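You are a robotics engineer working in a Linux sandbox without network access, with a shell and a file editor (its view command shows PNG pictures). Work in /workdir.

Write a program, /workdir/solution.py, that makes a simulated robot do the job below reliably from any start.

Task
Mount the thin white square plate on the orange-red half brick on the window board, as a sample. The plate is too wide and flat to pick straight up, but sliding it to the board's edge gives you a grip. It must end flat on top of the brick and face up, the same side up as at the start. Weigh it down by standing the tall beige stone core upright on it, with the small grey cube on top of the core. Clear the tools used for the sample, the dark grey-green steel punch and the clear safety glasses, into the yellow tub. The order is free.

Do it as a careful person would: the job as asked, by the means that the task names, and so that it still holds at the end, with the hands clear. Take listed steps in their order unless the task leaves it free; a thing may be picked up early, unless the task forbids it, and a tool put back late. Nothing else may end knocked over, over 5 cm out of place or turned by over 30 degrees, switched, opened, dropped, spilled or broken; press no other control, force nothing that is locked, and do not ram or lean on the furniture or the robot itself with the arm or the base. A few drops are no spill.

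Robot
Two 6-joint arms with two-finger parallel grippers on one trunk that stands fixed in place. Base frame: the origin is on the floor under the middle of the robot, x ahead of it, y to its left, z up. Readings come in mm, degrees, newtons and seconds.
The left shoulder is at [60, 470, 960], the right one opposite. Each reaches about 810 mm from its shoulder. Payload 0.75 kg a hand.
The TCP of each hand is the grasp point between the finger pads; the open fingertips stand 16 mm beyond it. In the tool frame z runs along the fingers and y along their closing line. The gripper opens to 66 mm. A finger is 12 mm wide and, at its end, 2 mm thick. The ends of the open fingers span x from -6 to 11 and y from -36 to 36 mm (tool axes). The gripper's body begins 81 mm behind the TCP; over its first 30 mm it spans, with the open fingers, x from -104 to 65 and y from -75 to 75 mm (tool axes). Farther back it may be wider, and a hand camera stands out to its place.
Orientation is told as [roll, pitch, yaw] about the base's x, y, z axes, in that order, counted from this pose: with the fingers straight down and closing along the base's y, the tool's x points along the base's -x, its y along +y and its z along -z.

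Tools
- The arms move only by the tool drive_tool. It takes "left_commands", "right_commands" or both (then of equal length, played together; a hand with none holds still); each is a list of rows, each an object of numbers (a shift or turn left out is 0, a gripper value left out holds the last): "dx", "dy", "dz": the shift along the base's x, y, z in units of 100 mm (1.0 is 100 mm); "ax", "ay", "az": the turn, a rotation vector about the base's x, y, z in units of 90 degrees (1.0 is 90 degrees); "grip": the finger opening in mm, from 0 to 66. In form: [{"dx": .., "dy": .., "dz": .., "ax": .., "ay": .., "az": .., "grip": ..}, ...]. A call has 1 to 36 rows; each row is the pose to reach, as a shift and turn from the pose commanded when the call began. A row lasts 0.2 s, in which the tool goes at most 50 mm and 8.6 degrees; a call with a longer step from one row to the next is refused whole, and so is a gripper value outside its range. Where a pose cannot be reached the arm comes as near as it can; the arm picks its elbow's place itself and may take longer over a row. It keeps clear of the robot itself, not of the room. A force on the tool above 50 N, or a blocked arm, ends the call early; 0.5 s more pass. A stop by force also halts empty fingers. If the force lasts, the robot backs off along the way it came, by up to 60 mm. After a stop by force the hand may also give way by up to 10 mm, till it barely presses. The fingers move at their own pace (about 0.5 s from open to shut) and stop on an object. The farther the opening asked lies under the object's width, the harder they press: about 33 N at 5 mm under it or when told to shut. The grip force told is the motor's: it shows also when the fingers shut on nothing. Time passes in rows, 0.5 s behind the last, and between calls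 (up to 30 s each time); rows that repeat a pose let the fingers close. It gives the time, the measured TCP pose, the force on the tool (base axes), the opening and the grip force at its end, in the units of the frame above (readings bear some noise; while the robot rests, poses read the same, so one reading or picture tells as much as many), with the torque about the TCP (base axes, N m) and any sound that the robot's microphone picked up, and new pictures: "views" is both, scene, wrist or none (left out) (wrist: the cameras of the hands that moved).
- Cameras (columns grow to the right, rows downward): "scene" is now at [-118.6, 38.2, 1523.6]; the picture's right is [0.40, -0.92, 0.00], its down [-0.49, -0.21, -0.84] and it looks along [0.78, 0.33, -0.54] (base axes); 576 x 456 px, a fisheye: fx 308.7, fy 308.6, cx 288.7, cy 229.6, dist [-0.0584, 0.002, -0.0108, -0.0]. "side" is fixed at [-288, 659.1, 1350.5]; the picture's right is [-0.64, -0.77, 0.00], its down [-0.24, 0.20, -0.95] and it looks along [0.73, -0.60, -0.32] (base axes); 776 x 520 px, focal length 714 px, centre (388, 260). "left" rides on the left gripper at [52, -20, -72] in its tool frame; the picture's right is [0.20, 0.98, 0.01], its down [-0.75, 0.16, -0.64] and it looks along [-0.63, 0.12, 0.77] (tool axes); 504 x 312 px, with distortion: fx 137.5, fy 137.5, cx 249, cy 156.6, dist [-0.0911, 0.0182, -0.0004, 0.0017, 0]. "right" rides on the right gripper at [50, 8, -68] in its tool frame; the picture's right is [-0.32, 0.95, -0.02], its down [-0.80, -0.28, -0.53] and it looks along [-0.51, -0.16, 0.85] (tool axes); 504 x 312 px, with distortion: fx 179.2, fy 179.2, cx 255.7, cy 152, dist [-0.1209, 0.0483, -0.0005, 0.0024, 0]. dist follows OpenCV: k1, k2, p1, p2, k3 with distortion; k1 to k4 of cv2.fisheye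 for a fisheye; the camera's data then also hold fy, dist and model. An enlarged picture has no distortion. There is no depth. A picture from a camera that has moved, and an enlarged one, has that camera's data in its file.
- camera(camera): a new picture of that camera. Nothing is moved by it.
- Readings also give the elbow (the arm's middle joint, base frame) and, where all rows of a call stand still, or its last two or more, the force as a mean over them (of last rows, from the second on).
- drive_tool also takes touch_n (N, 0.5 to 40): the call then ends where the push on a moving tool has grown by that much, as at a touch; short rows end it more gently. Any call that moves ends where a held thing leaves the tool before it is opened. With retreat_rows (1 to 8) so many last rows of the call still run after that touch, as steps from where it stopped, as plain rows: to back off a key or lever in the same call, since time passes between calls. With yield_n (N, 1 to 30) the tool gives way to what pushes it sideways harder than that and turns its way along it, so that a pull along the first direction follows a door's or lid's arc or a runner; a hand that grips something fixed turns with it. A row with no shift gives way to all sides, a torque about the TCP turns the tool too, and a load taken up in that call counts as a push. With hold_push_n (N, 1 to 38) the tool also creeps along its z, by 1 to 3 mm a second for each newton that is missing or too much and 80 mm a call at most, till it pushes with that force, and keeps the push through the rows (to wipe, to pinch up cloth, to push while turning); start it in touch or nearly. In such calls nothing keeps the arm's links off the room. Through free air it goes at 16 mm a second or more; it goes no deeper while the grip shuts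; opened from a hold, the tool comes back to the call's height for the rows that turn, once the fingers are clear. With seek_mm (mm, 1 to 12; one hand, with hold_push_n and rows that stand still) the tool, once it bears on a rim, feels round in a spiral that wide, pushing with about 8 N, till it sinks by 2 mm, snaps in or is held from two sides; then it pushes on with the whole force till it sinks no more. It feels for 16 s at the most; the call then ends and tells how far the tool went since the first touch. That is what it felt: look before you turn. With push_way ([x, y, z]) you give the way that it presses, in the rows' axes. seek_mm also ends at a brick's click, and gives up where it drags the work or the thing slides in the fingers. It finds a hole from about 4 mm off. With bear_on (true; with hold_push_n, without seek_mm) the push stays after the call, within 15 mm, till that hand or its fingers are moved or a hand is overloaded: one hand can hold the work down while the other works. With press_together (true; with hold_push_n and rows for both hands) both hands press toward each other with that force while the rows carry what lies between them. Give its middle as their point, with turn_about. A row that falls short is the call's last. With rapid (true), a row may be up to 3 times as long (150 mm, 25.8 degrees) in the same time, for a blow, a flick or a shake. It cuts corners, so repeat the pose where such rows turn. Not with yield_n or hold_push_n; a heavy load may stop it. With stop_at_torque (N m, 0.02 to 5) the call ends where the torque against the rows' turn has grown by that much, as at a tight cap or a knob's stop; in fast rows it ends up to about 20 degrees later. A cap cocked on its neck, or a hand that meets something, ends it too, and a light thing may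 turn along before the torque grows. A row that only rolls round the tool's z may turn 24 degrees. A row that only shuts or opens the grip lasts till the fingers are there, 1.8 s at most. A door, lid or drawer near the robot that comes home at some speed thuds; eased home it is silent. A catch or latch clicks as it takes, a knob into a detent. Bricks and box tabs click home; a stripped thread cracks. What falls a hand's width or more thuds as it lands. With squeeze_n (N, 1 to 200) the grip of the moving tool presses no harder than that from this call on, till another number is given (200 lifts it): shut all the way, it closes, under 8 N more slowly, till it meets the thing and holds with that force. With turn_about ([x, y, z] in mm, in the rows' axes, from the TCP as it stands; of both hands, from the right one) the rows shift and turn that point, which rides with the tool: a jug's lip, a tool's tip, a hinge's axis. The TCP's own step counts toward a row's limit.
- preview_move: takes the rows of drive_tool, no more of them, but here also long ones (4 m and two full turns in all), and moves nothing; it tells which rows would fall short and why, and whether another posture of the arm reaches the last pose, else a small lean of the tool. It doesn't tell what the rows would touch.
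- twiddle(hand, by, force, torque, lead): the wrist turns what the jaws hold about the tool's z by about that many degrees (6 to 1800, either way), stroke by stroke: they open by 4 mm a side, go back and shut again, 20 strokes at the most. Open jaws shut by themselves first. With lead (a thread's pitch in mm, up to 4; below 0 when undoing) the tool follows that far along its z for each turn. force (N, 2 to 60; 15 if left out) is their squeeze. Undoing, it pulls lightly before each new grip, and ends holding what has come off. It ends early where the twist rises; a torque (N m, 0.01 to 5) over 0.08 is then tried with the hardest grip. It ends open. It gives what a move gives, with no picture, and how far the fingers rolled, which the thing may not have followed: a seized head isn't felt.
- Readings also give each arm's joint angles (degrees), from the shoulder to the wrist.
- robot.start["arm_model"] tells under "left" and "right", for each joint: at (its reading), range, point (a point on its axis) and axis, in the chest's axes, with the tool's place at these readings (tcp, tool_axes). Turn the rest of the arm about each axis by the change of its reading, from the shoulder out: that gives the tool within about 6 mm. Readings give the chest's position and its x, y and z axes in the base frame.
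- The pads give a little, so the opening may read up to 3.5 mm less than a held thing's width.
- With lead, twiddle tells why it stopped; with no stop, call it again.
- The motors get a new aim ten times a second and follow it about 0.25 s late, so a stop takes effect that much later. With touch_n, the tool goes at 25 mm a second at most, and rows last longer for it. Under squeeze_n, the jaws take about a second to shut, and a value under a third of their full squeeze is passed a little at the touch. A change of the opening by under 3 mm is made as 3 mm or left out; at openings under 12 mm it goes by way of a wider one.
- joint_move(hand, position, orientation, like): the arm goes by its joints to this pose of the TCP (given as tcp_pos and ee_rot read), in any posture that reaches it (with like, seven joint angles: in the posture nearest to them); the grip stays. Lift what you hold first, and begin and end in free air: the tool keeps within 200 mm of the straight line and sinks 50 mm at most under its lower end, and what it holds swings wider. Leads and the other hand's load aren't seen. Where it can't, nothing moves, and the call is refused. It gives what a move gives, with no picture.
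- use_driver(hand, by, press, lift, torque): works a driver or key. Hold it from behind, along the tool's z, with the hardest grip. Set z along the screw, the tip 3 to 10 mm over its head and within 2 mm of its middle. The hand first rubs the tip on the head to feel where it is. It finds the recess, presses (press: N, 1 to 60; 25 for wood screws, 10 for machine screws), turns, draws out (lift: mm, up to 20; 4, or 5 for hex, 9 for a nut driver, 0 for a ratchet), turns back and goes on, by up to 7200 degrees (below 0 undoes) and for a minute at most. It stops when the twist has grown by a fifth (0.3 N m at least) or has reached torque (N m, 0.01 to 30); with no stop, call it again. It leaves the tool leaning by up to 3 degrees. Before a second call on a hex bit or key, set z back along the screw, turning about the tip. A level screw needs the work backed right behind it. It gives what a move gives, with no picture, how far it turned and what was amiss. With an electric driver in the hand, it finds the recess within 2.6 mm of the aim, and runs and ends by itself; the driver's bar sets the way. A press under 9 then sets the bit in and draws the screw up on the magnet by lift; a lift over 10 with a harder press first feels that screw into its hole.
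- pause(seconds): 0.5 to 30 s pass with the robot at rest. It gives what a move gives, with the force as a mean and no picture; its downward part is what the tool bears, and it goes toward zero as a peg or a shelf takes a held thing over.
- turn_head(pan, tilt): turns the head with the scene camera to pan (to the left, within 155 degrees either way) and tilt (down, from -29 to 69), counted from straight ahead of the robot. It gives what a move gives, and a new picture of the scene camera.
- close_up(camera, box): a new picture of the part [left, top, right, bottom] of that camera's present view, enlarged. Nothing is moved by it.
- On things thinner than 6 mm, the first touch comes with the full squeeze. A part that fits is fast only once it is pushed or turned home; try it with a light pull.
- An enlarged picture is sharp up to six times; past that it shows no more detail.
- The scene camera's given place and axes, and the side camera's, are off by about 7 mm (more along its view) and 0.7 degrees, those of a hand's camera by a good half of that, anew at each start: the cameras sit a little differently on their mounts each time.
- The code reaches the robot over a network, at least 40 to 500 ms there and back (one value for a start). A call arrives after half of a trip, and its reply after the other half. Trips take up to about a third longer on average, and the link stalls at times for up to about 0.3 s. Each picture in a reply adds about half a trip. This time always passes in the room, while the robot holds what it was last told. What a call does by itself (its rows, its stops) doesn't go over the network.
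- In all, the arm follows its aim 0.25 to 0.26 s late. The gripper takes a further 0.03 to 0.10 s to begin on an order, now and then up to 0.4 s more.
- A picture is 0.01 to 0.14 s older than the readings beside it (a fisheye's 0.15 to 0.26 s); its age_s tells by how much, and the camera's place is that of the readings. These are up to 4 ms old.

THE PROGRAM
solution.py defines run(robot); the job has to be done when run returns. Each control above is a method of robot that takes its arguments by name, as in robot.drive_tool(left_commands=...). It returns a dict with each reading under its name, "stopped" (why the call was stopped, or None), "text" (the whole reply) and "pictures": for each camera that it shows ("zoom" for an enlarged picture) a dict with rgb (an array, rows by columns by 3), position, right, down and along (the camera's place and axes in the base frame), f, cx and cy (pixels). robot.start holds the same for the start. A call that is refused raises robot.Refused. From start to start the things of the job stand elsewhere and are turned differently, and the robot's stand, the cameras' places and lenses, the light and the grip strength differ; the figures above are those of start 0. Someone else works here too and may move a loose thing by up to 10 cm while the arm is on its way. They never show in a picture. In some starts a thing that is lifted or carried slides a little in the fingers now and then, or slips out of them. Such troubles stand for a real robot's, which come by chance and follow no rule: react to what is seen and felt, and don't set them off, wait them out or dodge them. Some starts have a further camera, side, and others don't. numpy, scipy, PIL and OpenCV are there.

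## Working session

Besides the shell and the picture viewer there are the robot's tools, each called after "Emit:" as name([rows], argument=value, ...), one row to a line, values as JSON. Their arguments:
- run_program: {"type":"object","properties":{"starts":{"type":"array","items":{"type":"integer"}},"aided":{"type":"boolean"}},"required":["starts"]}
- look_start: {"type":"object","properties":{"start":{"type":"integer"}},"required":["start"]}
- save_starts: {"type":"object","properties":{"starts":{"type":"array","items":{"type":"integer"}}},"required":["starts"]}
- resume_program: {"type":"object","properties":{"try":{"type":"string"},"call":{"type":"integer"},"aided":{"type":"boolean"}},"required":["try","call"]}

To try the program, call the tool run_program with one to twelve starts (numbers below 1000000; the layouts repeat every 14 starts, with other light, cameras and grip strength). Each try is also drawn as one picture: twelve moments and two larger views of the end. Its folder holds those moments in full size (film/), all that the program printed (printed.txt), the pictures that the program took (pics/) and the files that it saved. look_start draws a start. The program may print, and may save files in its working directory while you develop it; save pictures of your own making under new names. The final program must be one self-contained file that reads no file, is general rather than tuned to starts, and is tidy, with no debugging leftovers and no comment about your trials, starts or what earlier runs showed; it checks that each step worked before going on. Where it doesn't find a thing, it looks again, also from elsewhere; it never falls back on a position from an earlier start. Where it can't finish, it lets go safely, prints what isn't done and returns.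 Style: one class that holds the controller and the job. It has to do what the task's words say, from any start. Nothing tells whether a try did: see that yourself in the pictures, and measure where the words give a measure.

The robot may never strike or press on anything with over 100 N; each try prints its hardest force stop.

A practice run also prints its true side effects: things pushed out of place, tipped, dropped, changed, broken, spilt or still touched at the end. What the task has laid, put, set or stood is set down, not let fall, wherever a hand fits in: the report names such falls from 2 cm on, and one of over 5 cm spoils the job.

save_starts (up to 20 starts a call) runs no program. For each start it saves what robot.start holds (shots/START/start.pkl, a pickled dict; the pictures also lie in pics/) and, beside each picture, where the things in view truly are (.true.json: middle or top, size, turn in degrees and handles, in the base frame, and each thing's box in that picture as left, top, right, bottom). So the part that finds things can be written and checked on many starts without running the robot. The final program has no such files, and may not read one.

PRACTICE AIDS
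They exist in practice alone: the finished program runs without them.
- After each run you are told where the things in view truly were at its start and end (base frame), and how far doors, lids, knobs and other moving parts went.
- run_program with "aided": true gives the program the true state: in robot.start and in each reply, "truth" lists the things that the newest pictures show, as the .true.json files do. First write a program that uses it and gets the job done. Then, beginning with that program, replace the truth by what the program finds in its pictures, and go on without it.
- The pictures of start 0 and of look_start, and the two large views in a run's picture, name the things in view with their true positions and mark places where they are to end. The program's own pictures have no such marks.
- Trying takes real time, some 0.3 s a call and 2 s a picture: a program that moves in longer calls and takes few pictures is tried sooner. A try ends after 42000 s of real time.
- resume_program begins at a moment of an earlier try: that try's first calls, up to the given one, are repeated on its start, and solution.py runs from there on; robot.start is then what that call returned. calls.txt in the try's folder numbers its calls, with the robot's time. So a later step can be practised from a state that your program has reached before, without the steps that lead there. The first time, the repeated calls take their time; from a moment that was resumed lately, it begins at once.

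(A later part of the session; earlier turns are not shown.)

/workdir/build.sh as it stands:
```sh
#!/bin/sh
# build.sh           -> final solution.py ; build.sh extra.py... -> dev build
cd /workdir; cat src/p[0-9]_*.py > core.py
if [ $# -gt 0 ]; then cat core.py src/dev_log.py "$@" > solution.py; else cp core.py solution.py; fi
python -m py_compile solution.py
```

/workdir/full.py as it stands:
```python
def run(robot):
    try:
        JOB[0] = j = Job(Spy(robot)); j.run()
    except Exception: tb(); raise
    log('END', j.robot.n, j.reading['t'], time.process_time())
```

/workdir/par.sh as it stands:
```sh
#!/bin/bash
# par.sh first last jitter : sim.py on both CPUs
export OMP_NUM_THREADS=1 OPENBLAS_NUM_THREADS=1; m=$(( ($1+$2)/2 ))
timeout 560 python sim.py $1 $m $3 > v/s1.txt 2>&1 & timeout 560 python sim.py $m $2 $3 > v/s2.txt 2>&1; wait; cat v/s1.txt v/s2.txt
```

```bash
cd /workdir; cat src/p6_plan.py
```

```text
    # ---------------------------------------------------------------- choosing grips and places

    def effort(self, hand, poses, opening, touching, lift=0, back=0, least=1, load=None):
        """How awkward tool poses are, with the ways up and back from them; infinite if impossible."""
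        start = self.joints_for(hand, poses)
        joints = [start] + [self.postures(hand, self.shift(z=lift * share) @ poses, start, load)
                            for share in (0.5, 1) if lift]
        joints = np.array(joints + [self.joints_for(hand, poses @ self.shift(z=-back * share))
                                    for share in (0.5, 1) if back])
        leeway, sweep = self.leeway(hand, joints).min(0), np.ptp(joints, axis=0).max(-1)
        room = np.where((leeway > 4 + least) & (sweep < (40 if load else 75)), 40.0, -40)
        for stage in joints:
            free = room > least
            if free.any():
                room[free] = np.minimum(room[free], self.clearance(hand, stage[free], opening, touching))
        stretch = np.maximum(65 - start[:, 2], 0) / 15
        costs = 80 / np.maximum(room + 4, 1) + 30 / np.maximum(leeway, 1) + stretch ** 2
        costs += 2 * np.maximum(self.strain(hand, start, load) - 0.9 * MOST_STRAIN, 0)
        return np.where(room > least, costs, np.inf)

    def whims(self, count):
        """Extra costs that grow with the tries at a thing, so that a plan that fails is varied."""
        return np.random.default_rng(self.tries).random(count) * 3 * max(self.tries - 2, 0)

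    @staticmethod
    def heading(vector):
        return np.degrees(np.arctan2(vector[..., Y], vector[..., X]))

    def grips(self, name, pose, anywhere=False):
        """Tool poses for gripping a thing as it lies, and how little each is liked.

        A thing that is only to be slid may be gripped anywhere along its length, and askew.
        """
        if name == "plate":
            return self.plate_grips(pose)
        spots, askews = {"punch": (12,), "glasses": (-45, 45)}.get(name, (0,)), (0,)
        if name == "core" and abs(pose[Z, Z]) > 0.9:
            bearings, leans, heights = np.arange(0, 360, 10), np.arange(0, 81, 10), (84, 98)
        elif name == "cube":
            bearings = self.heading(pose[:, X]) + np.arange(0, 360, 90)
            leans, askews, heights = np.arange(-30, 61, 5), np.arange(-16, 17, 8), (11,)
        else:
            bearings = self.heading(pose[:, Z if name == "core" else X]) + np.array([0, 180])
            leans, heights = np.arange(-45, 46, 5), (2.5 if name == "punch" else 7,)
            if anywhere:
                end = max(SIZES[name]) / 2 - 8
                spots = np.linspace(-min(end, 60), end, 7)
                leans, askews = np.arange(-60, 61, 15), np.arange(-30, 31, 10)
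        bearing, lean, spot, askew, height = self.combinations(bearings, leans, spots, askews, heights)
        sine = np.sin(np.radians(lean))
        tips = self.shift(*pose[:3, 3]) @ self.turn(Z, bearings[0]) @ self.shift(spot)
        tips[:, Z, 3] += height + 5 * np.abs(sine) - self.height_of(name, pose)
        tips = (tips @ self.turn(Z, bearing + askew - bearings[0])
                @ self.shift(0 if name in TOOLS else 14 * sine))
        grips = self.hand_pose(tips, 0, lean) @ self.shift(-PAD_X, 0, -FINGERTIP)
        slanting = 6 if name in TOOLS and not anywhere else 25
        return grips, np.abs(np.abs(lean) - 30) / slanting + (askew / 7) ** 2 + (height - heights[0]) / 7

    def plate_grips(self, plate):
        """Grips on the plate's overhang. The lower finger passes under it, short of the board."""
        slant, pitch, spin = self.combinations(np.arange(-55, 56, 5), np.arange(2, 33, 3), (-90, 90))
        bearing = self.heading(self.board[:, X]) + slant
        askew = np.radians((bearing - self.heading(plate[:, X]) + 45) % 90 - 45)
        rim, slope = SIZES["plate"][X] / 2 / np.cos(askew), np.radians(slant)
        free = (self.on_board(plate)[X] + 5 + 5 * np.abs(np.sin(slope))) / np.cos(slope)
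        depth = np.minimum(rim - free, 28)
        rise = FULL_OPENING / 2 - 7 - depth * np.sin(np.radians(pitch))
        rise = np.minimum(rise, 6 + 70 * np.sin(np.radians(pitch)))
        underside = self.shift(*plate[:2, 3], self.board[Z, 3])
        grips = (underside @ self.turn(Z, bearing) @ self.shift(depth - rim) @ self.turn(Y, pitch)
                 @ self.shift(z=rise) @ self.turn(Y, 90) @ self.turn(Z, spin)
                 @ self.shift(-PAD_X, 0, -FINGERTIP))
        usable = depth > 14 + 6 * np.abs(askew)
        return grips[usable], (pitch / 4 + (28 - depth) ** 2 / 25)[usable]

    def in_hand(self, name, grip, pose):
        """A thing's pose in the tool's frame once the fingers have closed on it."""
        if name == "plate":
            bearing, pitch = self.heading(grip[:, Z]), -np.degrees(np.arcsin(grip[Z, Z]))
            rim = self.shift(*pose[:3, 3]) @ self.turn(Z, bearing) @ self.shift(-46, 0, -4)
            pose = rim @ self.turn(Y, pitch) @ np.linalg.inv(rim) @ pose
        elif name != "core":
            askew = (self.heading(grip[:, Y]) - self.heading(pose[:, X]) + 45) % 90 - 45
            pivot = self.shift(*grip[:3, 3])
            pose = pivot @ self.turn(Z, askew) @ np.linalg.inv(pivot) @ pose
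        in_hand = np.linalg.inv(grip) @ pose
        in_hand[Y, 3] = 0
        return in_hand

    def places(self, name, in_hand, target):
        """Tool poses for setting a held thing on or in a target, and how little each is liked."""
        if name == "plate" and target == "brick":
            return self.places_on_brick(in_hand)
        if name == "plate":
            return self.last_grip[None], np.zeros(1)
        if target not in self.known_places:
            choices = {"tub": self.places_in_tub, "board": self.places_on_board}
            self.known_places[target] = choices.get(target, self.places_on_spot)(name)
        poses, costs = self.known_places[target]
        tilts = np.array((0, -6, 6) if name == "cube" else (0,))[:, None]
        poses = self.floor_of(target) @ poses @ np.linalg.inv(in_hand) @ self.turn(Y, tilts)
        return np.vstack(poses), np.hstack(costs + 1.5 * np.abs(tilts))

    def floor_of(self, target):
        """The level frame from which the places on or in a target count."""
        if target == "board":
            return self.board
        floor = self.top_of(target)
        if target == "tub":
            floor[Z, 3] = self.board[Z, 3] + TUB_WALL
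        if target == "plate":
            floor[:2, 3] = (floor + self.things["brick"])[:2, 3] / 2
        return floor

    def places_on_spot(self, name):
        rolls = {"core": (0, 180), "glasses": ROLLS["glasses"]}.get(name, (0,))
        bearing, roll = self.combinations(range(0, 360, 10), rolls)
        attitudes = self.turn(Z, bearing) @ self.turn(X, roll)
        return self.shift(z=self.height_of(name, attitudes)) @ attitudes, np.zeros(len(roll))

    def places_on_board(self, name):
        """Roomy places from which a thing can be taken anew, and how little each is liked."""
        x, y = self.combinations(np.arange(70, 170, 30), np.arange(240, 600, 30))
        spots, attitudes = self.shift(x, y), self.places_on_spot(name)[0]
        obstacles = self.obstacles(("board", name))
        room = self.gap(self.board @ spots, np.array([(0, 0, 5)]), obstacles, 160)
        costs = 200 / np.maximum(room - SIZES[name][Y] / 2, 5) + self.whims(len(x))
        costs += np.hypot(x - RELAY_SPOT[X], y - RELAY_SPOT[Y]) / 50
        best = np.argsort(costs)[:24 if name == "punch" else 3]
        poses = np.vstack(spots[best, None] @ attitudes)
        costs = np.repeat(costs[best], len(attitudes))
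        free = self.gap(self.board @ poses, self.thing_points(name), obstacles) > 4
        poses, costs = poses[free], costs[free]
        if name == "punch" and free.any():
            costs += self.prospects(name, self.board @ poses)
        return poses, costs

    def prospects(self, name, poses):
        """For each pose of a tool, the least effort of a grip that gets it into the tub."""
        efforts = np.full(len(poses), 60.0)
        holds = np.linalg.inv(self.grips(name, poses[0])[0]) @ poses[0]
        for hand, in_hand in itertools.product(self.hands, holds):
            if np.isfinite(self.best_place(hand, name, in_hand, "tub", FOLDED, least=2)[0]):
                effort = self.effort(hand, poses @ np.linalg.inv(in_hand), GRIPS[name][0],
                                     ("board", name), 40, 60)
                efforts = np.minimum(efforts, effort)
        return efforts

    def lowered(self, name, poses):
        """Poses over the tub's floor, each lowered till the thing nearly meets the tub or its content."""
        x, y, z = np.mgrid[-80:81:2, -80:81:2, 0:200:2]
        taken = (np.hypot(x, y) > SIZES["tub"][X] / 2) & (z < SIZES["tub"][Z])
        for other, pose, half in self.obstacles():
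            if other in ("tub", *self.cleared):
                local = self.apply(np.linalg.inv(pose) @ self.floor_of("tub"), np.stack([x, y, z], -1))
                taken |= self.distance(other, half, local) < 3
        relief, rises = (taken * z).max(-1), 0
        for point in self.thing_points(name):
            at = poses[:, :3] @ np.r_[point, 1]
            rows, columns = np.clip(at[:, :2].T / 2 + 40.5, 0, 80).astype(int)
            rises = np.maximum(rises, relief[rows, columns] - at[:, Z])
        return self.shift(z=rises) @ poses

    def across_tub(self, name, flip):
        """The pose on the tub's floor in which a tool lies lowest, rising along x."""
        ahead, slant = self.combinations(np.arange(-20, 31, 2), np.arange(30, 70, 2))
        poses = self.lowered(name, self.shift(ahead) @ self.turn(Y, -slant) @ self.turn(Z, flip))
        return poses[poses[:, Z, 3].argmin()]

    def places_in_tub(self, name):
        """Places where a tool stands aslant in the tub, or nearly, and how little each is liked.

        The first tool goes across the middle, where it would slide anyway, and the next beside it.
        """
        choices = np.arange(0, 360, 10), np.arange(48, 67, 3), np.arange(0, 40, 4), 0, 0
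        for first in self.cleared.values():
            choices = (self.heading(first[:, X]) + np.array([0, 180]), np.arange(50, 91, 5),
                       (-10, 0, 10), np.r_[-45:-30:2, 0, 31:46:2], np.arange(0, 360, 90))
        bearing, slant, ahead, aside, roll, flip = self.combinations(*choices, (0, 180))
        poses = self.lowered(name, self.turn(Z, bearing) @ self.shift(ahead, aside)
                             @ self.turn(Y, -slant) @ self.turn(X, roll) @ self.turn(Z, flip))
        poses = poses[np.argsort(poses[:, Z, 3])[:900]]
        poses = poses[poses[:, Z, 3] < 115]
        return poses, ((poses[:, Z, 3] - 50) / 12) ** 2

    def room_on_way_down(self, name, poses, touching, lift, least):
        """The room round a thing that is lowered to each pose; exact only above the least."""
        room, obstacles = np.full(len(poses), 40.0), self.obstacles(touching)
        for height in np.arange(0, lift + 1, 20):
            free = room > least
            gaps = self.gap(self.shift(z=height) @ poses[free], self.thing_points(name), obstacles)
            room[free] = np.minimum(room[free], gaps)
        return room

    def places_on_brick(self, in_hand):
        """Poses that lay the plate's far rim on the brick while the lower finger stays beside it."""
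        brick, top = self.things["brick"], self.top_of("brick")

        def outside(frames, points):
            local = self.apply(np.linalg.inv(brick) @ frames, points)
            return (np.abs(local[..., :2]) - np.array(SIZES["brick"][:2]) / 2).max(-1)

        bearing, pitch = self.combinations(np.arange(-120, 121, 6), np.arange(0, 19, 3))
        shorts = np.arange(0, 40, 2)[:, None]
        poses = self.turn(Z, bearing) @ self.turn(Y, 90 + pitch) @ self.turn(Z, 90 * np.sign(in_hand[Y, Z]))
        middles = (top @ self.turn(Z, bearing) @ self.shift(-shorts))[..., :3, 3]
        poses = self.shift(*np.moveaxis(middles - (poses @ in_hand)[:, :3, 3], -1, 0)) @ poses
        tips = [(PAD_X + x, 0, FINGERTIP) for x in (-6, 0, 6)]
        margin = -outside(poses @ in_hand, [(0, 0, 0)])[..., 0]
        rank = np.cumsum(outside(poses, tips).min(-1) > 6, 0)
        usable = np.isin(rank, (1, 4, 7)) & (margin > 10)
        poses, costs = poses[usable], (pitch / 4 + shorts / 8 + 60 / np.maximum(margin, 1))[usable]
        low = -np.array(SIZES["plate"]) / 2
        underside = self.surface_points(self.corners(low, low * (-1, -1, 1)), 6)[::2]
        heights = self.apply(poses @ in_hand, underside)[..., Z]
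        lowest = np.where(outside(poses @ in_hand, underside) < 0, heights, np.inf).min(1)
        poses[:, Z, 3] += top[Z, 3] - lowest
        gets_free = heights.max(1) - lowest < FULL_OPENING / 2 - 9
        return poses[gets_free], costs[gets_free]

    @staticmethod
    def lift_for(target):
        """How far above its place a thing is brought before it is lowered."""
        return {"tub": SIZES["tub"][Z] + 15, "plate": 42}.get(target, 30)

    def best_place(self, hand, name, in_hand, target, near, least=1):
        """The least cost among tool poses for setting a thing down, and that pose.

        Once the hand is there, with no room to spare asked for, staying near counts for more.
        """
        poses, costs = self.places(name, in_hand, target)
        if not len(poses):
            return np.inf, None
        below = {"tub": (), "plate": ("plate", "brick")}.get(target, (target,))
        touching, lift = ("board", name, *below), self.lift_for(target)
        costs = costs + self.effort(hand, poses, GRIPS[name][0], touching, lift,
                                    0 if target == "tub" else 60, least)
        poses, costs = poses[np.isfinite(costs)], costs[np.isfinite(costs)]
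        if not len(poses):
            return np.inf, None
        room = self.room_on_way_down(name, poses @ in_hand, touching, lift, least)
        costs += np.where(room > least, 40 / np.maximum(room + 4, 1), np.inf)
        way = self.joints_for(hand, self.shift(z=lift) @ poses) - near
        costs += np.sqrt(np.linalg.norm(way * JOINT_LEVERS, axis=1)) / 8
        if self.strain(hand, near, name) > MOST_STRAIN:
            costs[way[:, 1] < -1] = np.inf
        return costs.min(), poses[costs.argmin()]

    def ranked(self, name, grips, lift):
        """The cost, hand and tool pose of the grips that are in reach, the best first."""
        poses, liking = grips
        options = []
        for hand in self.hands if len(poses) else ():
            costs = liking + self.whims(len(poses))
            costs += self.effort(hand, poses, GRIPS[name][0], ("board", name), lift, 60, load=name)
            options += [(costs[i], hand, poses[i]) for i in np.argsort(costs)[:120]]
        return sorted((option for option in options if option[0] < np.inf), key=lambda option: option[0])

    def best_grip(self, name, pose, target):
        """The cost, hand and tool pose of the grip that best serves to pick and place a thing."""
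        placing, best = [], (np.inf, None, None)
        for cost, hand, grip in self.ranked(name, self.grips(name, pose), 40):
            if cost + 0.7 * min(placing, default=0) < best[0]:
                lifted = self.postures(hand, self.shift(z=40) @ grip, self.joints_for(hand, grip), name)
                more = self.best_place(hand, name, self.in_hand(name, grip, pose), target, lifted)[0]
                placing += [more] if np.isfinite(more) else []
                best = (cost + more, hand, grip) if cost + more < best[0] else best
        return best

    def best_slide(self, name):
        """The hand, grip and shift that slide a thing to where there is more room round it."""
        x, y = self.combinations(np.arange(45, 166, 20), np.arange(200, 660, 20))
        obstacles, best = self.obstacles(("board", "table", name)), (np.inf,)
        for cost, hand, grip in self.ranked(name, self.grips(name, self.things[name], anywhere=True), 0)[:48:3]:
            pose = grip @ self.in_hand(name, grip, self.things[name])
            shifts = (self.board @ self.shift(x, y) - pose)[:, :2, 3]
            stages = [self.shift(*share.T) for share in np.linspace(0, shifts, 13)]
            room = np.array([self.gap(stage @ pose, self.thing_points(name), obstacles, 80)
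                             for stage in stages])
            efforts = [self.effort(hand, stage @ grip, GRIPS[name][0], ("board", name), 0, 60)
                       for stage in stages[3::3]]
            costs = cost + np.max(efforts, 0) + 600 / np.maximum(room[-1], 1) + self.whims(len(x))
            costs += (np.hypot(*shifts.T) + np.hypot(x - RELAY_SPOT[X], y - RELAY_SPOT[Y])) / 30
            costs += 2 * np.maximum(-room[0], 0)
            costs[room.min(0) < np.minimum(room[0], 6) - 2] = np.inf
            if costs.min() < best[0]:
                best = costs.min(), hand, grip, shifts[costs.argmin()]
        if np.isinf(best[0]):
            raise self.Setback(f"no hand gets at the {name}")
        return best[1:]

    def way_to_edge(self):
        """Two shifts of the plate, past the other things, to where its overhang is easy to grip."""
        plate = self.things["plate"]
        start = self.on_board(plate)[:2]

        def moved(spots):
            return self.shift(*((spots - start) @ self.board[:2, :2].T).T) @ plate

        xs, ys = np.arange(0, BOARD_DEPTH, 3), np.arange(0, WORK_SPAN[1], 3)
        gaps = self.gap(moved(np.transpose(self.combinations(xs, ys))), self.thing_points("plate")[::3],
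                        self.obstacles(("board", "table", "plate"))).reshape(len(xs), len(ys))

        def toil(begin, end):
            cells = np.clip(np.linspace(begin, end, 40) / 3 + 0.5, 0, np.array(gaps.shape) - 1).astype(int)
            crowding = 400 / np.maximum(gaps[cells[..., X], cells[..., Y]], 1) ** 2
            return np.linalg.norm(end - begin, axis=-1) * (1 + crowding.mean(0)) / 40

        vias, options = np.transpose(self.combinations(xs[9::4], ys[60::4])), []
        for end in np.transpose(self.combinations((13, 19), np.arange(210, 701, 25))):
            toils = toil(start, vias) + toil(vias, end)
            grips, costs = self.plate_grips(moved(end + (2, 0)))
            if toils.min() < 250 and len(grips):
                costs = [costs + self.effort(hand, grips, FULL_OPENING, ("board", "plate"), 40, 60)
                         for hand in self.hands]
                toils += 80 / end[X]
                options.append((np.min(costs) + toils.min(), toils.min(), vias[toils.argmin()], end))
        best = np.inf, None
        for cost, toils, via, end in sorted(options, key=lambda option: option[0])[:12]:
            if cost + 20 < best[0]:
                cost = toils + self.best_grip("plate", moved(end + (2, 0)), "brick")[0]
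                best = (cost, [via, end]) if cost < best[0] else best
        if best[1] is None:
            raise self.Setback("the plate has no clear way to the edge")
        return (np.array(best[1]) - start) @ self.board[:2, :2].T

    def way_to_middle(self):
        """The shift that brings the plate as near to the brick's middle as the other things allow."""
        plate = self.things["plate"]
        shifts = np.linspace(0, self.things["brick"] - plate, 12)[:, :2, 3]
        room = self.gap(self.shift(*shifts.T) @ plate, self.thing_points("plate"),
                        self.obstacles(("board", "brick", "plate")))
        return shifts[int(np.cumprod(room >= min(room[0], 8)).sum()) - 1]

    def best_touch(self, spot, opening, way):
        """The hand, tool pose and shifts that take the fingertips along most of a way.

        They set out from a spot that counts from the middle of the plate's top.
        """
        bearing, lean = self.combinations(np.arange(0, 360, 15), (-20, 0, 12, 24, 36, 48))
        tips = self.top_of("plate") @ self.shift(z=4.5 * np.abs(np.sin(np.radians(lean))))
        starts = self.hand_pose(tips @ self.shift(*spot), bearing, lean) @ self.shift(-PAD_X, 0, -FINGERTIP)
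        liking = np.abs(lean) / 24 + np.maximum(starts[:, :2, Z] @ spot[:2] - 8, 0) / 2
        corners = np.vstack([(0, 0), way])
        shifts = np.vstack([np.linspace(a, b, 6) for a, b in zip(corners, corners[1:])])
        poses, options = self.shift(*shifts.T)[:, None] @ starts, []
        for hand in self.hands:
            efforts = np.array([self.effort(hand, stage, opening, ("board", "plate", "brick"), 40)
                                for stage in poses])
            efforts[1:][np.abs(np.diff(self.joints_for(hand, poses), axis=0)).max(2) > 40] = np.inf
            costs = liking + np.maximum.accumulate(efforts) + self.whims(len(lean))
            options += [(costs[i].min() + 15 * (len(shifts) - i), hand, starts[costs[i].argmin()],
                         shifts[:i + 1]) for i in range(1, len(shifts))]
        cost, *plan = min(options, key=lambda option: option[0])
        if np.isinf(cost):
            raise self.Setback("no hand gets at the plate")
        return plan
```

```bash
cd /workdir; ./build.sh full.py; ./par.sh 0 11 0 | cut -c1-220
```

```text
0 L3 OK 60s  | pun l b-93/l15 f-glasses2 e111 G6.6 >b-93/l15 f-punch2 e111 G5.2 z80 s48 r4 >b50/l34 rail-tub6 e117 G5.3 | gla l b91/l30  e68 G7.8 z89 s-90 r4 >b50/l59 f-tub5 e112 G4.7 | drag >b165/l0  e63 G8.0 [-51  -2] 
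1 L14 OK 55s  | pun l b97/l30 f-glasses5 e73 G9.0 >b97/l30 f-punch2 e73 G7.6 z78 s54 r10 >b-40/l23  e114 G5.9 | gla l b-84/l35  e128 G4.6 z89 s90 r3 >b50/l55  e118 G4.3 | drag >b-30/l36  e79 G7.9 [-181   58] | pla r b27/
2 L15 OK 48s  | pun l b88/l20 f-glasses4 e58 G9.9 >b88/l20 f-punch2 e58 G8.2 z80 s48 r3 >b30/l26  e87 G8.3 | gla l b80/l30  e63 G8.1 z95 s-85 r2 >b30/l54  e91 G6.6 | drag >b-90/l20  e66 G8.2 [-18  10] | pla r b18/l73  e1
3 L16 OK 35s  | pun l b68/l30  e63 G9.8 >b68/l30 f-punch2 e61 G8.2 z78 s54 r10 >b-60/l24  e91 G8.0 | gla l b68/l30  e85 G7.1 z95 s90 r4 >b30/l63  e108 G5.6 | drag >b-45/l36  e64 G8.7 [-138   52] | pla l b-40/l70  e128 G6
4 L18 OK 70s  | pun l b109/l10  e60 G9.8 >b109/l10 f-punch2 e60 G8.1 z82 s51 r2 >b-70/l43 rail-tub-1 e97 G7.7 | gla l b96/l30  e68 G7.8 z95 s-90 r4 >b20/l60  e117 G4.7 | drag >b-15/l24  e62 G8.4 [-103   -2] | pla r b43/l
5 L19 OK 71s  | pun l b89/l30 f-glasses2 e66 G9.3 >b89/l30 f-punch2 e66 G7.8 z78 s54 r10 >b-60/l23  e114 G5.6 | gla l b90/l25  e69 G7.7 z95 s90 r4 >b30/l63  e123 G4.0 | drag >b-30/l20  e61 G8.4 [-143   35] | pla l b-23/l
6 L21 OK 45s  | pun l b90/l30 f-glasses9 e83 G8.4 >b90/l30 f-punch2 e83 G7.0 z78 s54 r10 >b-50/l23  e104 G6.6 | gla l b74/l35  e87 G6.9 z89 s-90 r3 >b40/l54  e122 G4.0 | drag >b-30/l36  e93 G7.1 [-159   51] | pla l b34/l
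7 L25 OK 46s  | pun l b-96/l20  e80 G9.2 >b-96/l20 f-punch2 e80 G7.5 z80 s48 r3 >b30/l28  e98 G7.4 | gla l b84/l30  e72 G7.7 z95 s85 r2 >b30/l54 f-tub9 e101 G5.8 | drag >b-45/l36  e51 G9.1 [-157   86] | pla l b-25/l70  e
8 L20 OK 62s  | pun l b98/l30  e80 G8.5 >b98/l30 f-punch2 e80 G7.1 z78 s54 r10 >b40/l26  e119 G5.1 | gla l b93/l30  e82 G7.1 z89 s90 r4 >b40/l61 f-tub6 e122 G4.1 | drag >b-90/l12  e78 G7.5 [-91   7] | pla r b30/l64  e102
9 L22 OK 41s  | pun l b112/l30  e90 G7.9 >b112/l30 f-punch2 e90 G6.6 z78 s54 r10 >b-40/l23  e110 G6.1 | gla l b97/l35  e122 G4.5 z89 s-90 r3 >b50/l54  e124 G3.8 | drag >b-135/l0  e87 G6.8 [-89  14] | pla l b32/l58  e104 
10 L26 OK 49s  | pun l b-81/l35 k-cube5 e102 G8.2 >b-81/l35 f-punch2 e102 G6.5 z80 s-51 r7 >b30/l16 rail-tub9 e92 G7.8 | gla l b-84/l30  e114 G5.6 z95 s85 r2 >b30/l65 f-tub9 e121 G4.7 | drag >b-45/l36  e58 G8.9 [-158   2
```

```bash
cd /workdir; cat src/dev_log.py full.py sh.sh lg.sh sim.py
```

```text
# ======== dev only
import pickle, time, traceback
np.set_printoptions(precision=1, suppress=True, linewidth=170)
_L = open("log.txt", "w")
def log(*a): _L.write(" ".join(map(str, a)) + "\n"); _L.flush()
TRUTH = {}; JOB = [None]
class Spy:
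    def __init__(s, robot): s.r = robot; s.start = robot.start; s.Refused = robot.Refused; s.n = 0; s.note(robot.start)
    def note(s, r):
        for t in r.get('truth') or []:
            n = t['name'].split()[-1]; old = TRUTH.get(n); TRUTH[n] = t
            if old and n != 'casement' and 'centre' in t and np.linalg.norm(np.subtract(t['centre'], old['centre'])) > 2 and n not in [h[0] for h in JOB[0].held.values()]:
                log('  ~ truth', s.n, n, 'moved', np.subtract(t['centre'], old['centre']).round(), 'tilt', t.get('tilt'))
    def __getattr__(s, k):
        f = getattr(s.r, k)
        def g(**kw):
            r = f(**kw); s.n += 1; s.note(r)

            extra = [l for l in r['text'].split('\n') if l and not l.startswith(('left_', 'right_', 't:', 'chest', 'head pan')) and 'joints allow' not in l and 'stops so far' not in l]
            if k in ('drive_tool',) and extra: log('  #', s.n, ' | '.join(extra)[:300])
            return r
        return g
_follow = Job.follow
def follow(self, hand, path, pace):
    q0 = self.joints(hand)
    _follow(self, hand, path, pace)
    q = self.joints(hand); T = self.tool_pose(hand, path[-1]); d, r = self.difference(T, self.tool(hand))
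    log(f"   {self.robot.n} t{self.reading['t']:.0f} {hand[0]}{'' if pace > 20 else '*'} to", (np.linalg.inv(self.board) @ T)[:3, 3], 'err', d, 'rot %.1f' % np.linalg.norm(r), 'q', q.round().astype(int), 'F', np.round(self.reading[hand + '_contact_force']).astype(int), 'w', self.opening(hand))
Job.follow = follow
STATE = ('mounts', 'mount_errors', 'joint_errors', 'base_errors', 'hands', 'cleared', 'aims', 'lags', 'trim', 'goals', 'slack', 'last_grip', 'nudges', 'dropped', 'tries', 'known_places', 'board', 'board_colours', 'things', 'held')
def state(j):
    d = {k: getattr(j, k) for k in STATE}; d['head_picture'] = j.head_picture; d['reading'] = {k: v for k, v in j.reading.items() if k != 'pictures'}; return d
def slim(v): return {k: x for k, x in v.items() if k != 'edges'}
def tb(): log(''.join(l for l in traceback.format_exc().splitlines(True) if not l.strip().startswith(('~', '^'))))
NPIC = [0]
def draw(j, v, things, col=(0, 255, 0), out=None):
    if out is None: out = v['rgb'][:, :, ::-1].copy(); out[~v['seen']] = out[~v['seen']] * 0.7
    for n, p in things.items():
        for u in j.project(v, j.outline(n, p, v)[0]): cv2.circle(out, (int(u[0] * 8), int(u[1] * 8)), 5, col, -1, cv2.LINE_AA, 3)
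    return out
def snap(j, tag, views, things):
    ims = [draw(j, v, things) for v in views]; h = max(i.shape[0] for i in ims)
    cv2.imwrite(f'd{j.robot.n:03d}_{tag}.jpg', np.hstack([np.pad(i, ((0, h - i.shape[0]), (0, 0), (0, 0))) for i in ims]))
def dump(j, tag, *more): pickle.dump(({k: v for k, v in state(j).items() if k != 'head_picture'}, dict(TRUTH)) + more, open(f'd{j.robot.n:03d}_{tag}.pkl', 'wb'))
def where(j, n, p):
    t = TRUTH.get(n); s = f"{n[:3]}{j.on_board(p).round().astype(int)}"
    return s + (f"e{(p[:3, 3] - t['centre']).round().astype(int)}" if t else '')
def wrap(name, before=None, after=None):
    f = getattr(Job, name)
    def g(self, *a, **k):
        try: before and before(self, *a)
        except Exception: tb()
        try: r = f(self, *a, **k)
        except Job.Setback as e:
            if not hasattr(e, 'seen'): e.seen = 1; log('!! SETBACK in', name, e)
            raise
        try: after and after(self, r, *a)
        except Exception: tb()
        return r
    setattr(Job, name, g)
LAST = {}
wrap('scene_view', after=lambda j, r, *a: LAST.update(scene=r))
wrap('locate', after=lambda j, r, n, *a: LAST.update({n: r[0]}))
wrap('survey', after=lambda j, r: (log(f"SURVEY {j.robot.n} cpu{time.process_time():.0f}", *[where(j, n, p) + '%.2f' % LAST[n] for n, p in j.things.items()]), snap(j, 'survey', [LAST['scene']], j.things), dump(j, 'survey', [slim(LAST['scene'])])))
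def scs(j, n, p, views): return ' '.join('%s:%.2f' % (e[0]['camera'][0], j.confirm(n, p, [e])[0]) for e in j.evidence_near(n, p, views))
def _lb(j, n, views):
    dump(j, 're_' + n, [slim(v) for v in views])
    if n in j.things: log(' look', where(j, n, j.things[n]), scs(j, n, j.things[n], views))
def _la(j, r, n, views):
    snap(j, 're_' + n, views, j.things)
    if n in j.things: log('    ->', where(j, n, j.things[n]))
wrap('look_again', _lb, _la)
def _b(j, h, views): LAST['ih'] = j.held[h][1]; dump(j, 'held', [slim(v) for v in views])
def _a(j, r, h, views):
    n, ih = j.held[h]; p = j.tool(h) @ ih; log(' refit', where(j, n, p), 'moved', *j.difference(LAST['ih'], ih), scs(j, n, p, views), 'tilt', TRUTH.get(n, {}).get('tilt')); snap(j, 'held', views, {n: p})
wrap('refit_load', _b, _a)
def desc(j, p): return 'b%.0f l%.0f' % (j.heading(p[:3, 2]), np.degrees(np.arccos(np.clip(-p[2, 2], -1, 1))))
wrap('best_slide', after=lambda j, r, n: log('SLIDE', n, r[2]))
wrap('take_hold', before=lambda j, n, h, g: log('PICK', n, h, desc(j, g)))
wrap('put', before=lambda j, h, *a: log('PUT', j.held[h][0], *a))
wrap('drag_plate', before=lambda j, way, *a: log('DRAG', np.ravel(way)))
wrap('push_plate', before=lambda j, way, *a: log('PUSH', np.ravel(way)))
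wrap('set_fingers', after=lambda j, r, h, o, **k: log(f"   {j.robot.n} fingers {o} -> {j.opening(h)} force {j.reading[h + '_grip_force']}"))
wrap('calibrate', after=lambda j, r: (log('CAL', j.robot.n, j.board[:3, 3], j.hands, j.joint_errors), pickle.dump(state(j), open('state.pkl', 'wb'))))
def resumed(robot, path):
    st = pickle.load(open(path, 'rb'))
    if isinstance(st, tuple): st = {**pickle.load(open(path.rsplit('/', 1)[0] + '/state.pkl', 'rb')), **st[0]}
    j = Job.__new__(Job); j.tries = 0; j.known_places = {}; j.dropped = {}; j.__dict__.update(st); j.robot = Spy(robot); j.edge_models = {n: j.edge_model(n) for n in SIZES}; JOB[0] = j
    j.reading = j.robot.pause(seconds=0.5)
    return j
wrap('feel', before=lambda j, h, p, *a: log(' FEEL', desc(j, p), j.on_board(p)), after=lambda j, r, h, p, *a: log('  felt at', (j.tool(h) - p)[:3, 3]))
wrap('advance', before=lambda j, n: log('ADVANCE', n, 'cpu%.0f' % time.process_time()))
def _hb(j, n, views, *a):
    if not a: dump(j, 'last_' + n, [slim(v) for v in views]); snap(j, 'last_' + n, views, {n: j.things[n]}); log(' last', n, scs(j, n, j.things[n], views))
wrap('has_moved', _hb, after=lambda j, r, n, *a: r and log('  HAS MOVED', where(j, n, j.things[n])))
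def run(robot):
    try:
        JOB[0] = j = Job(Spy(robot)); j.run()
    except Exception: tb(); raise
    log('END', j.robot.n, j.reading['t'], time.process_time())
#!/bin/sh
# short log
grep -h '^PICK\|^PUT\|^DRAG\|^PUSH\|^SLIDE\|^!!\|~ truth\|HAS MOVED\|^END\|Error\|Traceback' /workdir/runs/$1/log.txt | cut -c1-${2:-90} | sed 's/  */ /g; s/\. / /g' | tr '\n' ';'; echo
#!/bin/sh
# lg.sh run [start pattern]
sed -n "/${2:-^CAL}/,\$p" /workdir/runs/$1*/log.txt | grep -v '^   [0-9]* t' | grep -v 'fingers [1-9]' | grep -v 'stops so far' | grep -v '^    ->' | grep -v 'drive_tool STOPPED' | cut -c1-${3:-160}
"""Offline kinematic test of planner + job logic: python sim.py first last [jitter]"""
from off import *
import builtins,core,traceback
WID={'plate':8,'core':55,'punch':23,'glasses':36,'cube':39}
class R:
    class Refused(Exception): pass
def desc(j,p): return 'b%.0f/l%.0f'%(j.heading(p[:3,2]),np.degrees(np.arccos(np.clip(-p[2,2],-1,1))))
def wy(*a):
    w=why(*a).rsplit(" ",2); return w[0]+w[1] if int(w[1])<10 else ''
class Fake(Job):
    def read_joints(s,h): return s.goals[h]
    def opening(s,h): return s.w[h]
    def follow(s,h,path,pace):
        s.goals[h]=path[-1]-s.joint_errors[h]
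        if s.too_heavy(h,path): s.out+=' HEAVY'
        if s.load(h)=='core':
            t=np.degrees(np.arccos(np.clip(np.abs((s.tool_pose(h,path)@s.held[h][1])[:,2,2]),0,1))).max()
            if t>6: s.out+=' tilt%.0f'%t
            if path[:,2].min()<42: s.out+=' elb%.0f'%path[:,2].min()
    def set_fingers(s,h,o,**k): s.w[h]=o or WID[s.cur]
    def reset_aim(s,h): pass
    def learn_lags(s,h): pass
    def board_view(s): return None
    def hand_view(s,h): return None
    def refit_load(s,h,v): n,ih=s.held[h]; s.held[h]=n,s.shift(s.rng.normal()*1.5,0,s.rng.normal()*1.5)@s.turn(Y,s.rng.normal())@ih
    def look_again(s,n,v):
        return False
    def evidence_near(s,*a): pass
    def check_still_there(s,*a): pass
    def confirm(s,n,p,e): return 1,s.shift(*s.rng.normal(size=2)*1.5)@p
    def survey(s):
        for h in SIDES: s.rest(h)
    def feel(s,h,pose,*a):
        s.glide(h,pose); n=s.held[h][0] if h in s.held else 'plate'; q=s.joints(h)
        s.out+=(' z%.0f s%.0f r%.0f'%(s.on_board(pose@s.held[h][1])[2],np.degrees(np.arcsin(np.clip((pose@s.held[h][1])[2,0],-1,1))),s.room_on_way_down(n,(pose@s.held[h][1])[None],('board',n),100,-9)[0]) if n in TOOLS else '')+' >%s %s e%.0f G%.1f'%(desc(s,pose),wy(s,h,pose,GRIPS[n][0] if h in s.held else 28,('board',n,'brick',SUPPORTS.get(n))),q[2],s.strain(h,q,s.load(h)))
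    def slide(s,n):
        s.out+=' | SLIDE'; Job.slide(s,n); p=s.things[n]; p[2,3]=s.board[2,3]+s.height_of(n,p); s.out+=' to %s'%s.on_board(p)[:2].round()
    def take_hold(s,n,h,g):
        s.cur=n; q=s.joints_for(h,g); s.out+=' | %s %s %s %s e%.0f G%.1f'%(n[:3]+('%.0f'%s.on_board(g)[2] if n=='core' else ''),h[0],desc(s,g),wy(s,h,g,GRIPS[n][0],('board',n)),q[2],s.strain(h,q,n)); return Job.take_hold(s,n,h,g)
    def put(s,h,t):
        if t=='board': s.out+=' RELAY'
        Job.put(s,h,t)
    def push_plate(s,d):
        s.cur='plate'; s.out+=' | push'; Job.push_plate(s,d); d=s.plan[2][-1]; d=d-RUN_UP*d/np.linalg.norm(d); s.things['plate']=s.shift(*(d+s.rng.normal(size=2)*2))@s.things['plate']; s.out+=' %s %s %s %s'%(np.round(d).astype(int),s.plan[0][0],desc(s,s.plan[1]),wy(s,s.plan[0],s.plan[1],0,('board','plate')))
    def drag_plate(s,way):
        s.out+=' | drag'; Job.drag_plate(s,way); way=s.plan[2]; s.things['plate']=s.shift(*(way[-1]+s.rng.normal(size=2)*2+(2,0)))@s.things['plate']; s.out+=' %s'%np.round(way[-1]).astype(int)
    def best_touch(s,*a): s.plan=Job.best_touch(s,*a); return s.plan
def layouts():
    try: return pickle.load(open('layouts.pkl','rb'))
    except Exception:
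        L=[]
        for c in CALS[1:7]+CALS[8:]:
            j,v,views,T=load(c); L.append((c[14:-8],j.board,j.mounts,{n:np.linalg.inv(j.board)@j.shift(0,0,j.board[2,3]+SIZES[n][2]/2-T[n][2,3])@T[n] for n in T}))
        pickle.dump(L,open('layouts.pkl','wb')); return L
def make(k,jit):
    L=layouts(); tag,board,mounts,T=L[k%len(L)]; rng=np.random.default_rng(k)
    j=job(dict(mounts=mounts,joint_errors={h:np.zeros(6) for h in SIDES},held={},nudges=0,trim=np.zeros(3),known_places={},rng=rng,w={h:66 for h in SIDES},out='',robot=R)); j.__class__=Fake
    j.board=board if not jit else j.shift(rng.normal()*6,rng.normal()*10,rng.uniform(857,874)-865)@j.shift(z=865-L[(k//len(L)+k)%len(L)][1][2,3])@L[(k//len(L)+k)%len(L)][1]
    j.things={n:j.board@T[n] for n in T}
    def move(n,d,a):
        for _ in range(50):
            r=rng.uniform(*d); p=j.shift(*(j.turn(Z,rng.uniform(0,360))[:2,0]*r))@j.things[n]@j.turn(Z,rng.uniform(-a,a))
            if j.gap(p[None],j.thing_points(n),j.obstacles(('board',n)))[0]>12 and j.on_board(p)[0]>(60 if n=='tub' else 30) and j.on_board(p)[1]>170: j.things[n]=p; return
    if jit:
        for n in T: move(n,(0,12),45 if n in('plate','cube') else 10)
    if jit>1: n=list(T)[k%7]; move(n,(50,100),20); j.out+=' moved '+n
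    j.goals={h:j.joints_for(h,j.rest_pose(h)) for h in SIDES}
    return tag,j
if __name__=='__main__':
  for k in range(int(sys.argv[1]),int(sys.argv[2])):
    tag,j=make(k,int(sys.argv[3])); t0=time.time()
    def pr(x): j.out+=' !!'+x[9:]
    core.print=pr; core.MOST_TRIES=8
    try: j.work()
    except Exception: print(traceback.format_exc()[-500:]); break
    print(k,'L'+tag,'OK' if all(j.is_done(n) for n in ORDER) else 'FAIL','%.0fs'%(time.time()-t0),j.out[:700],flush=True)
```

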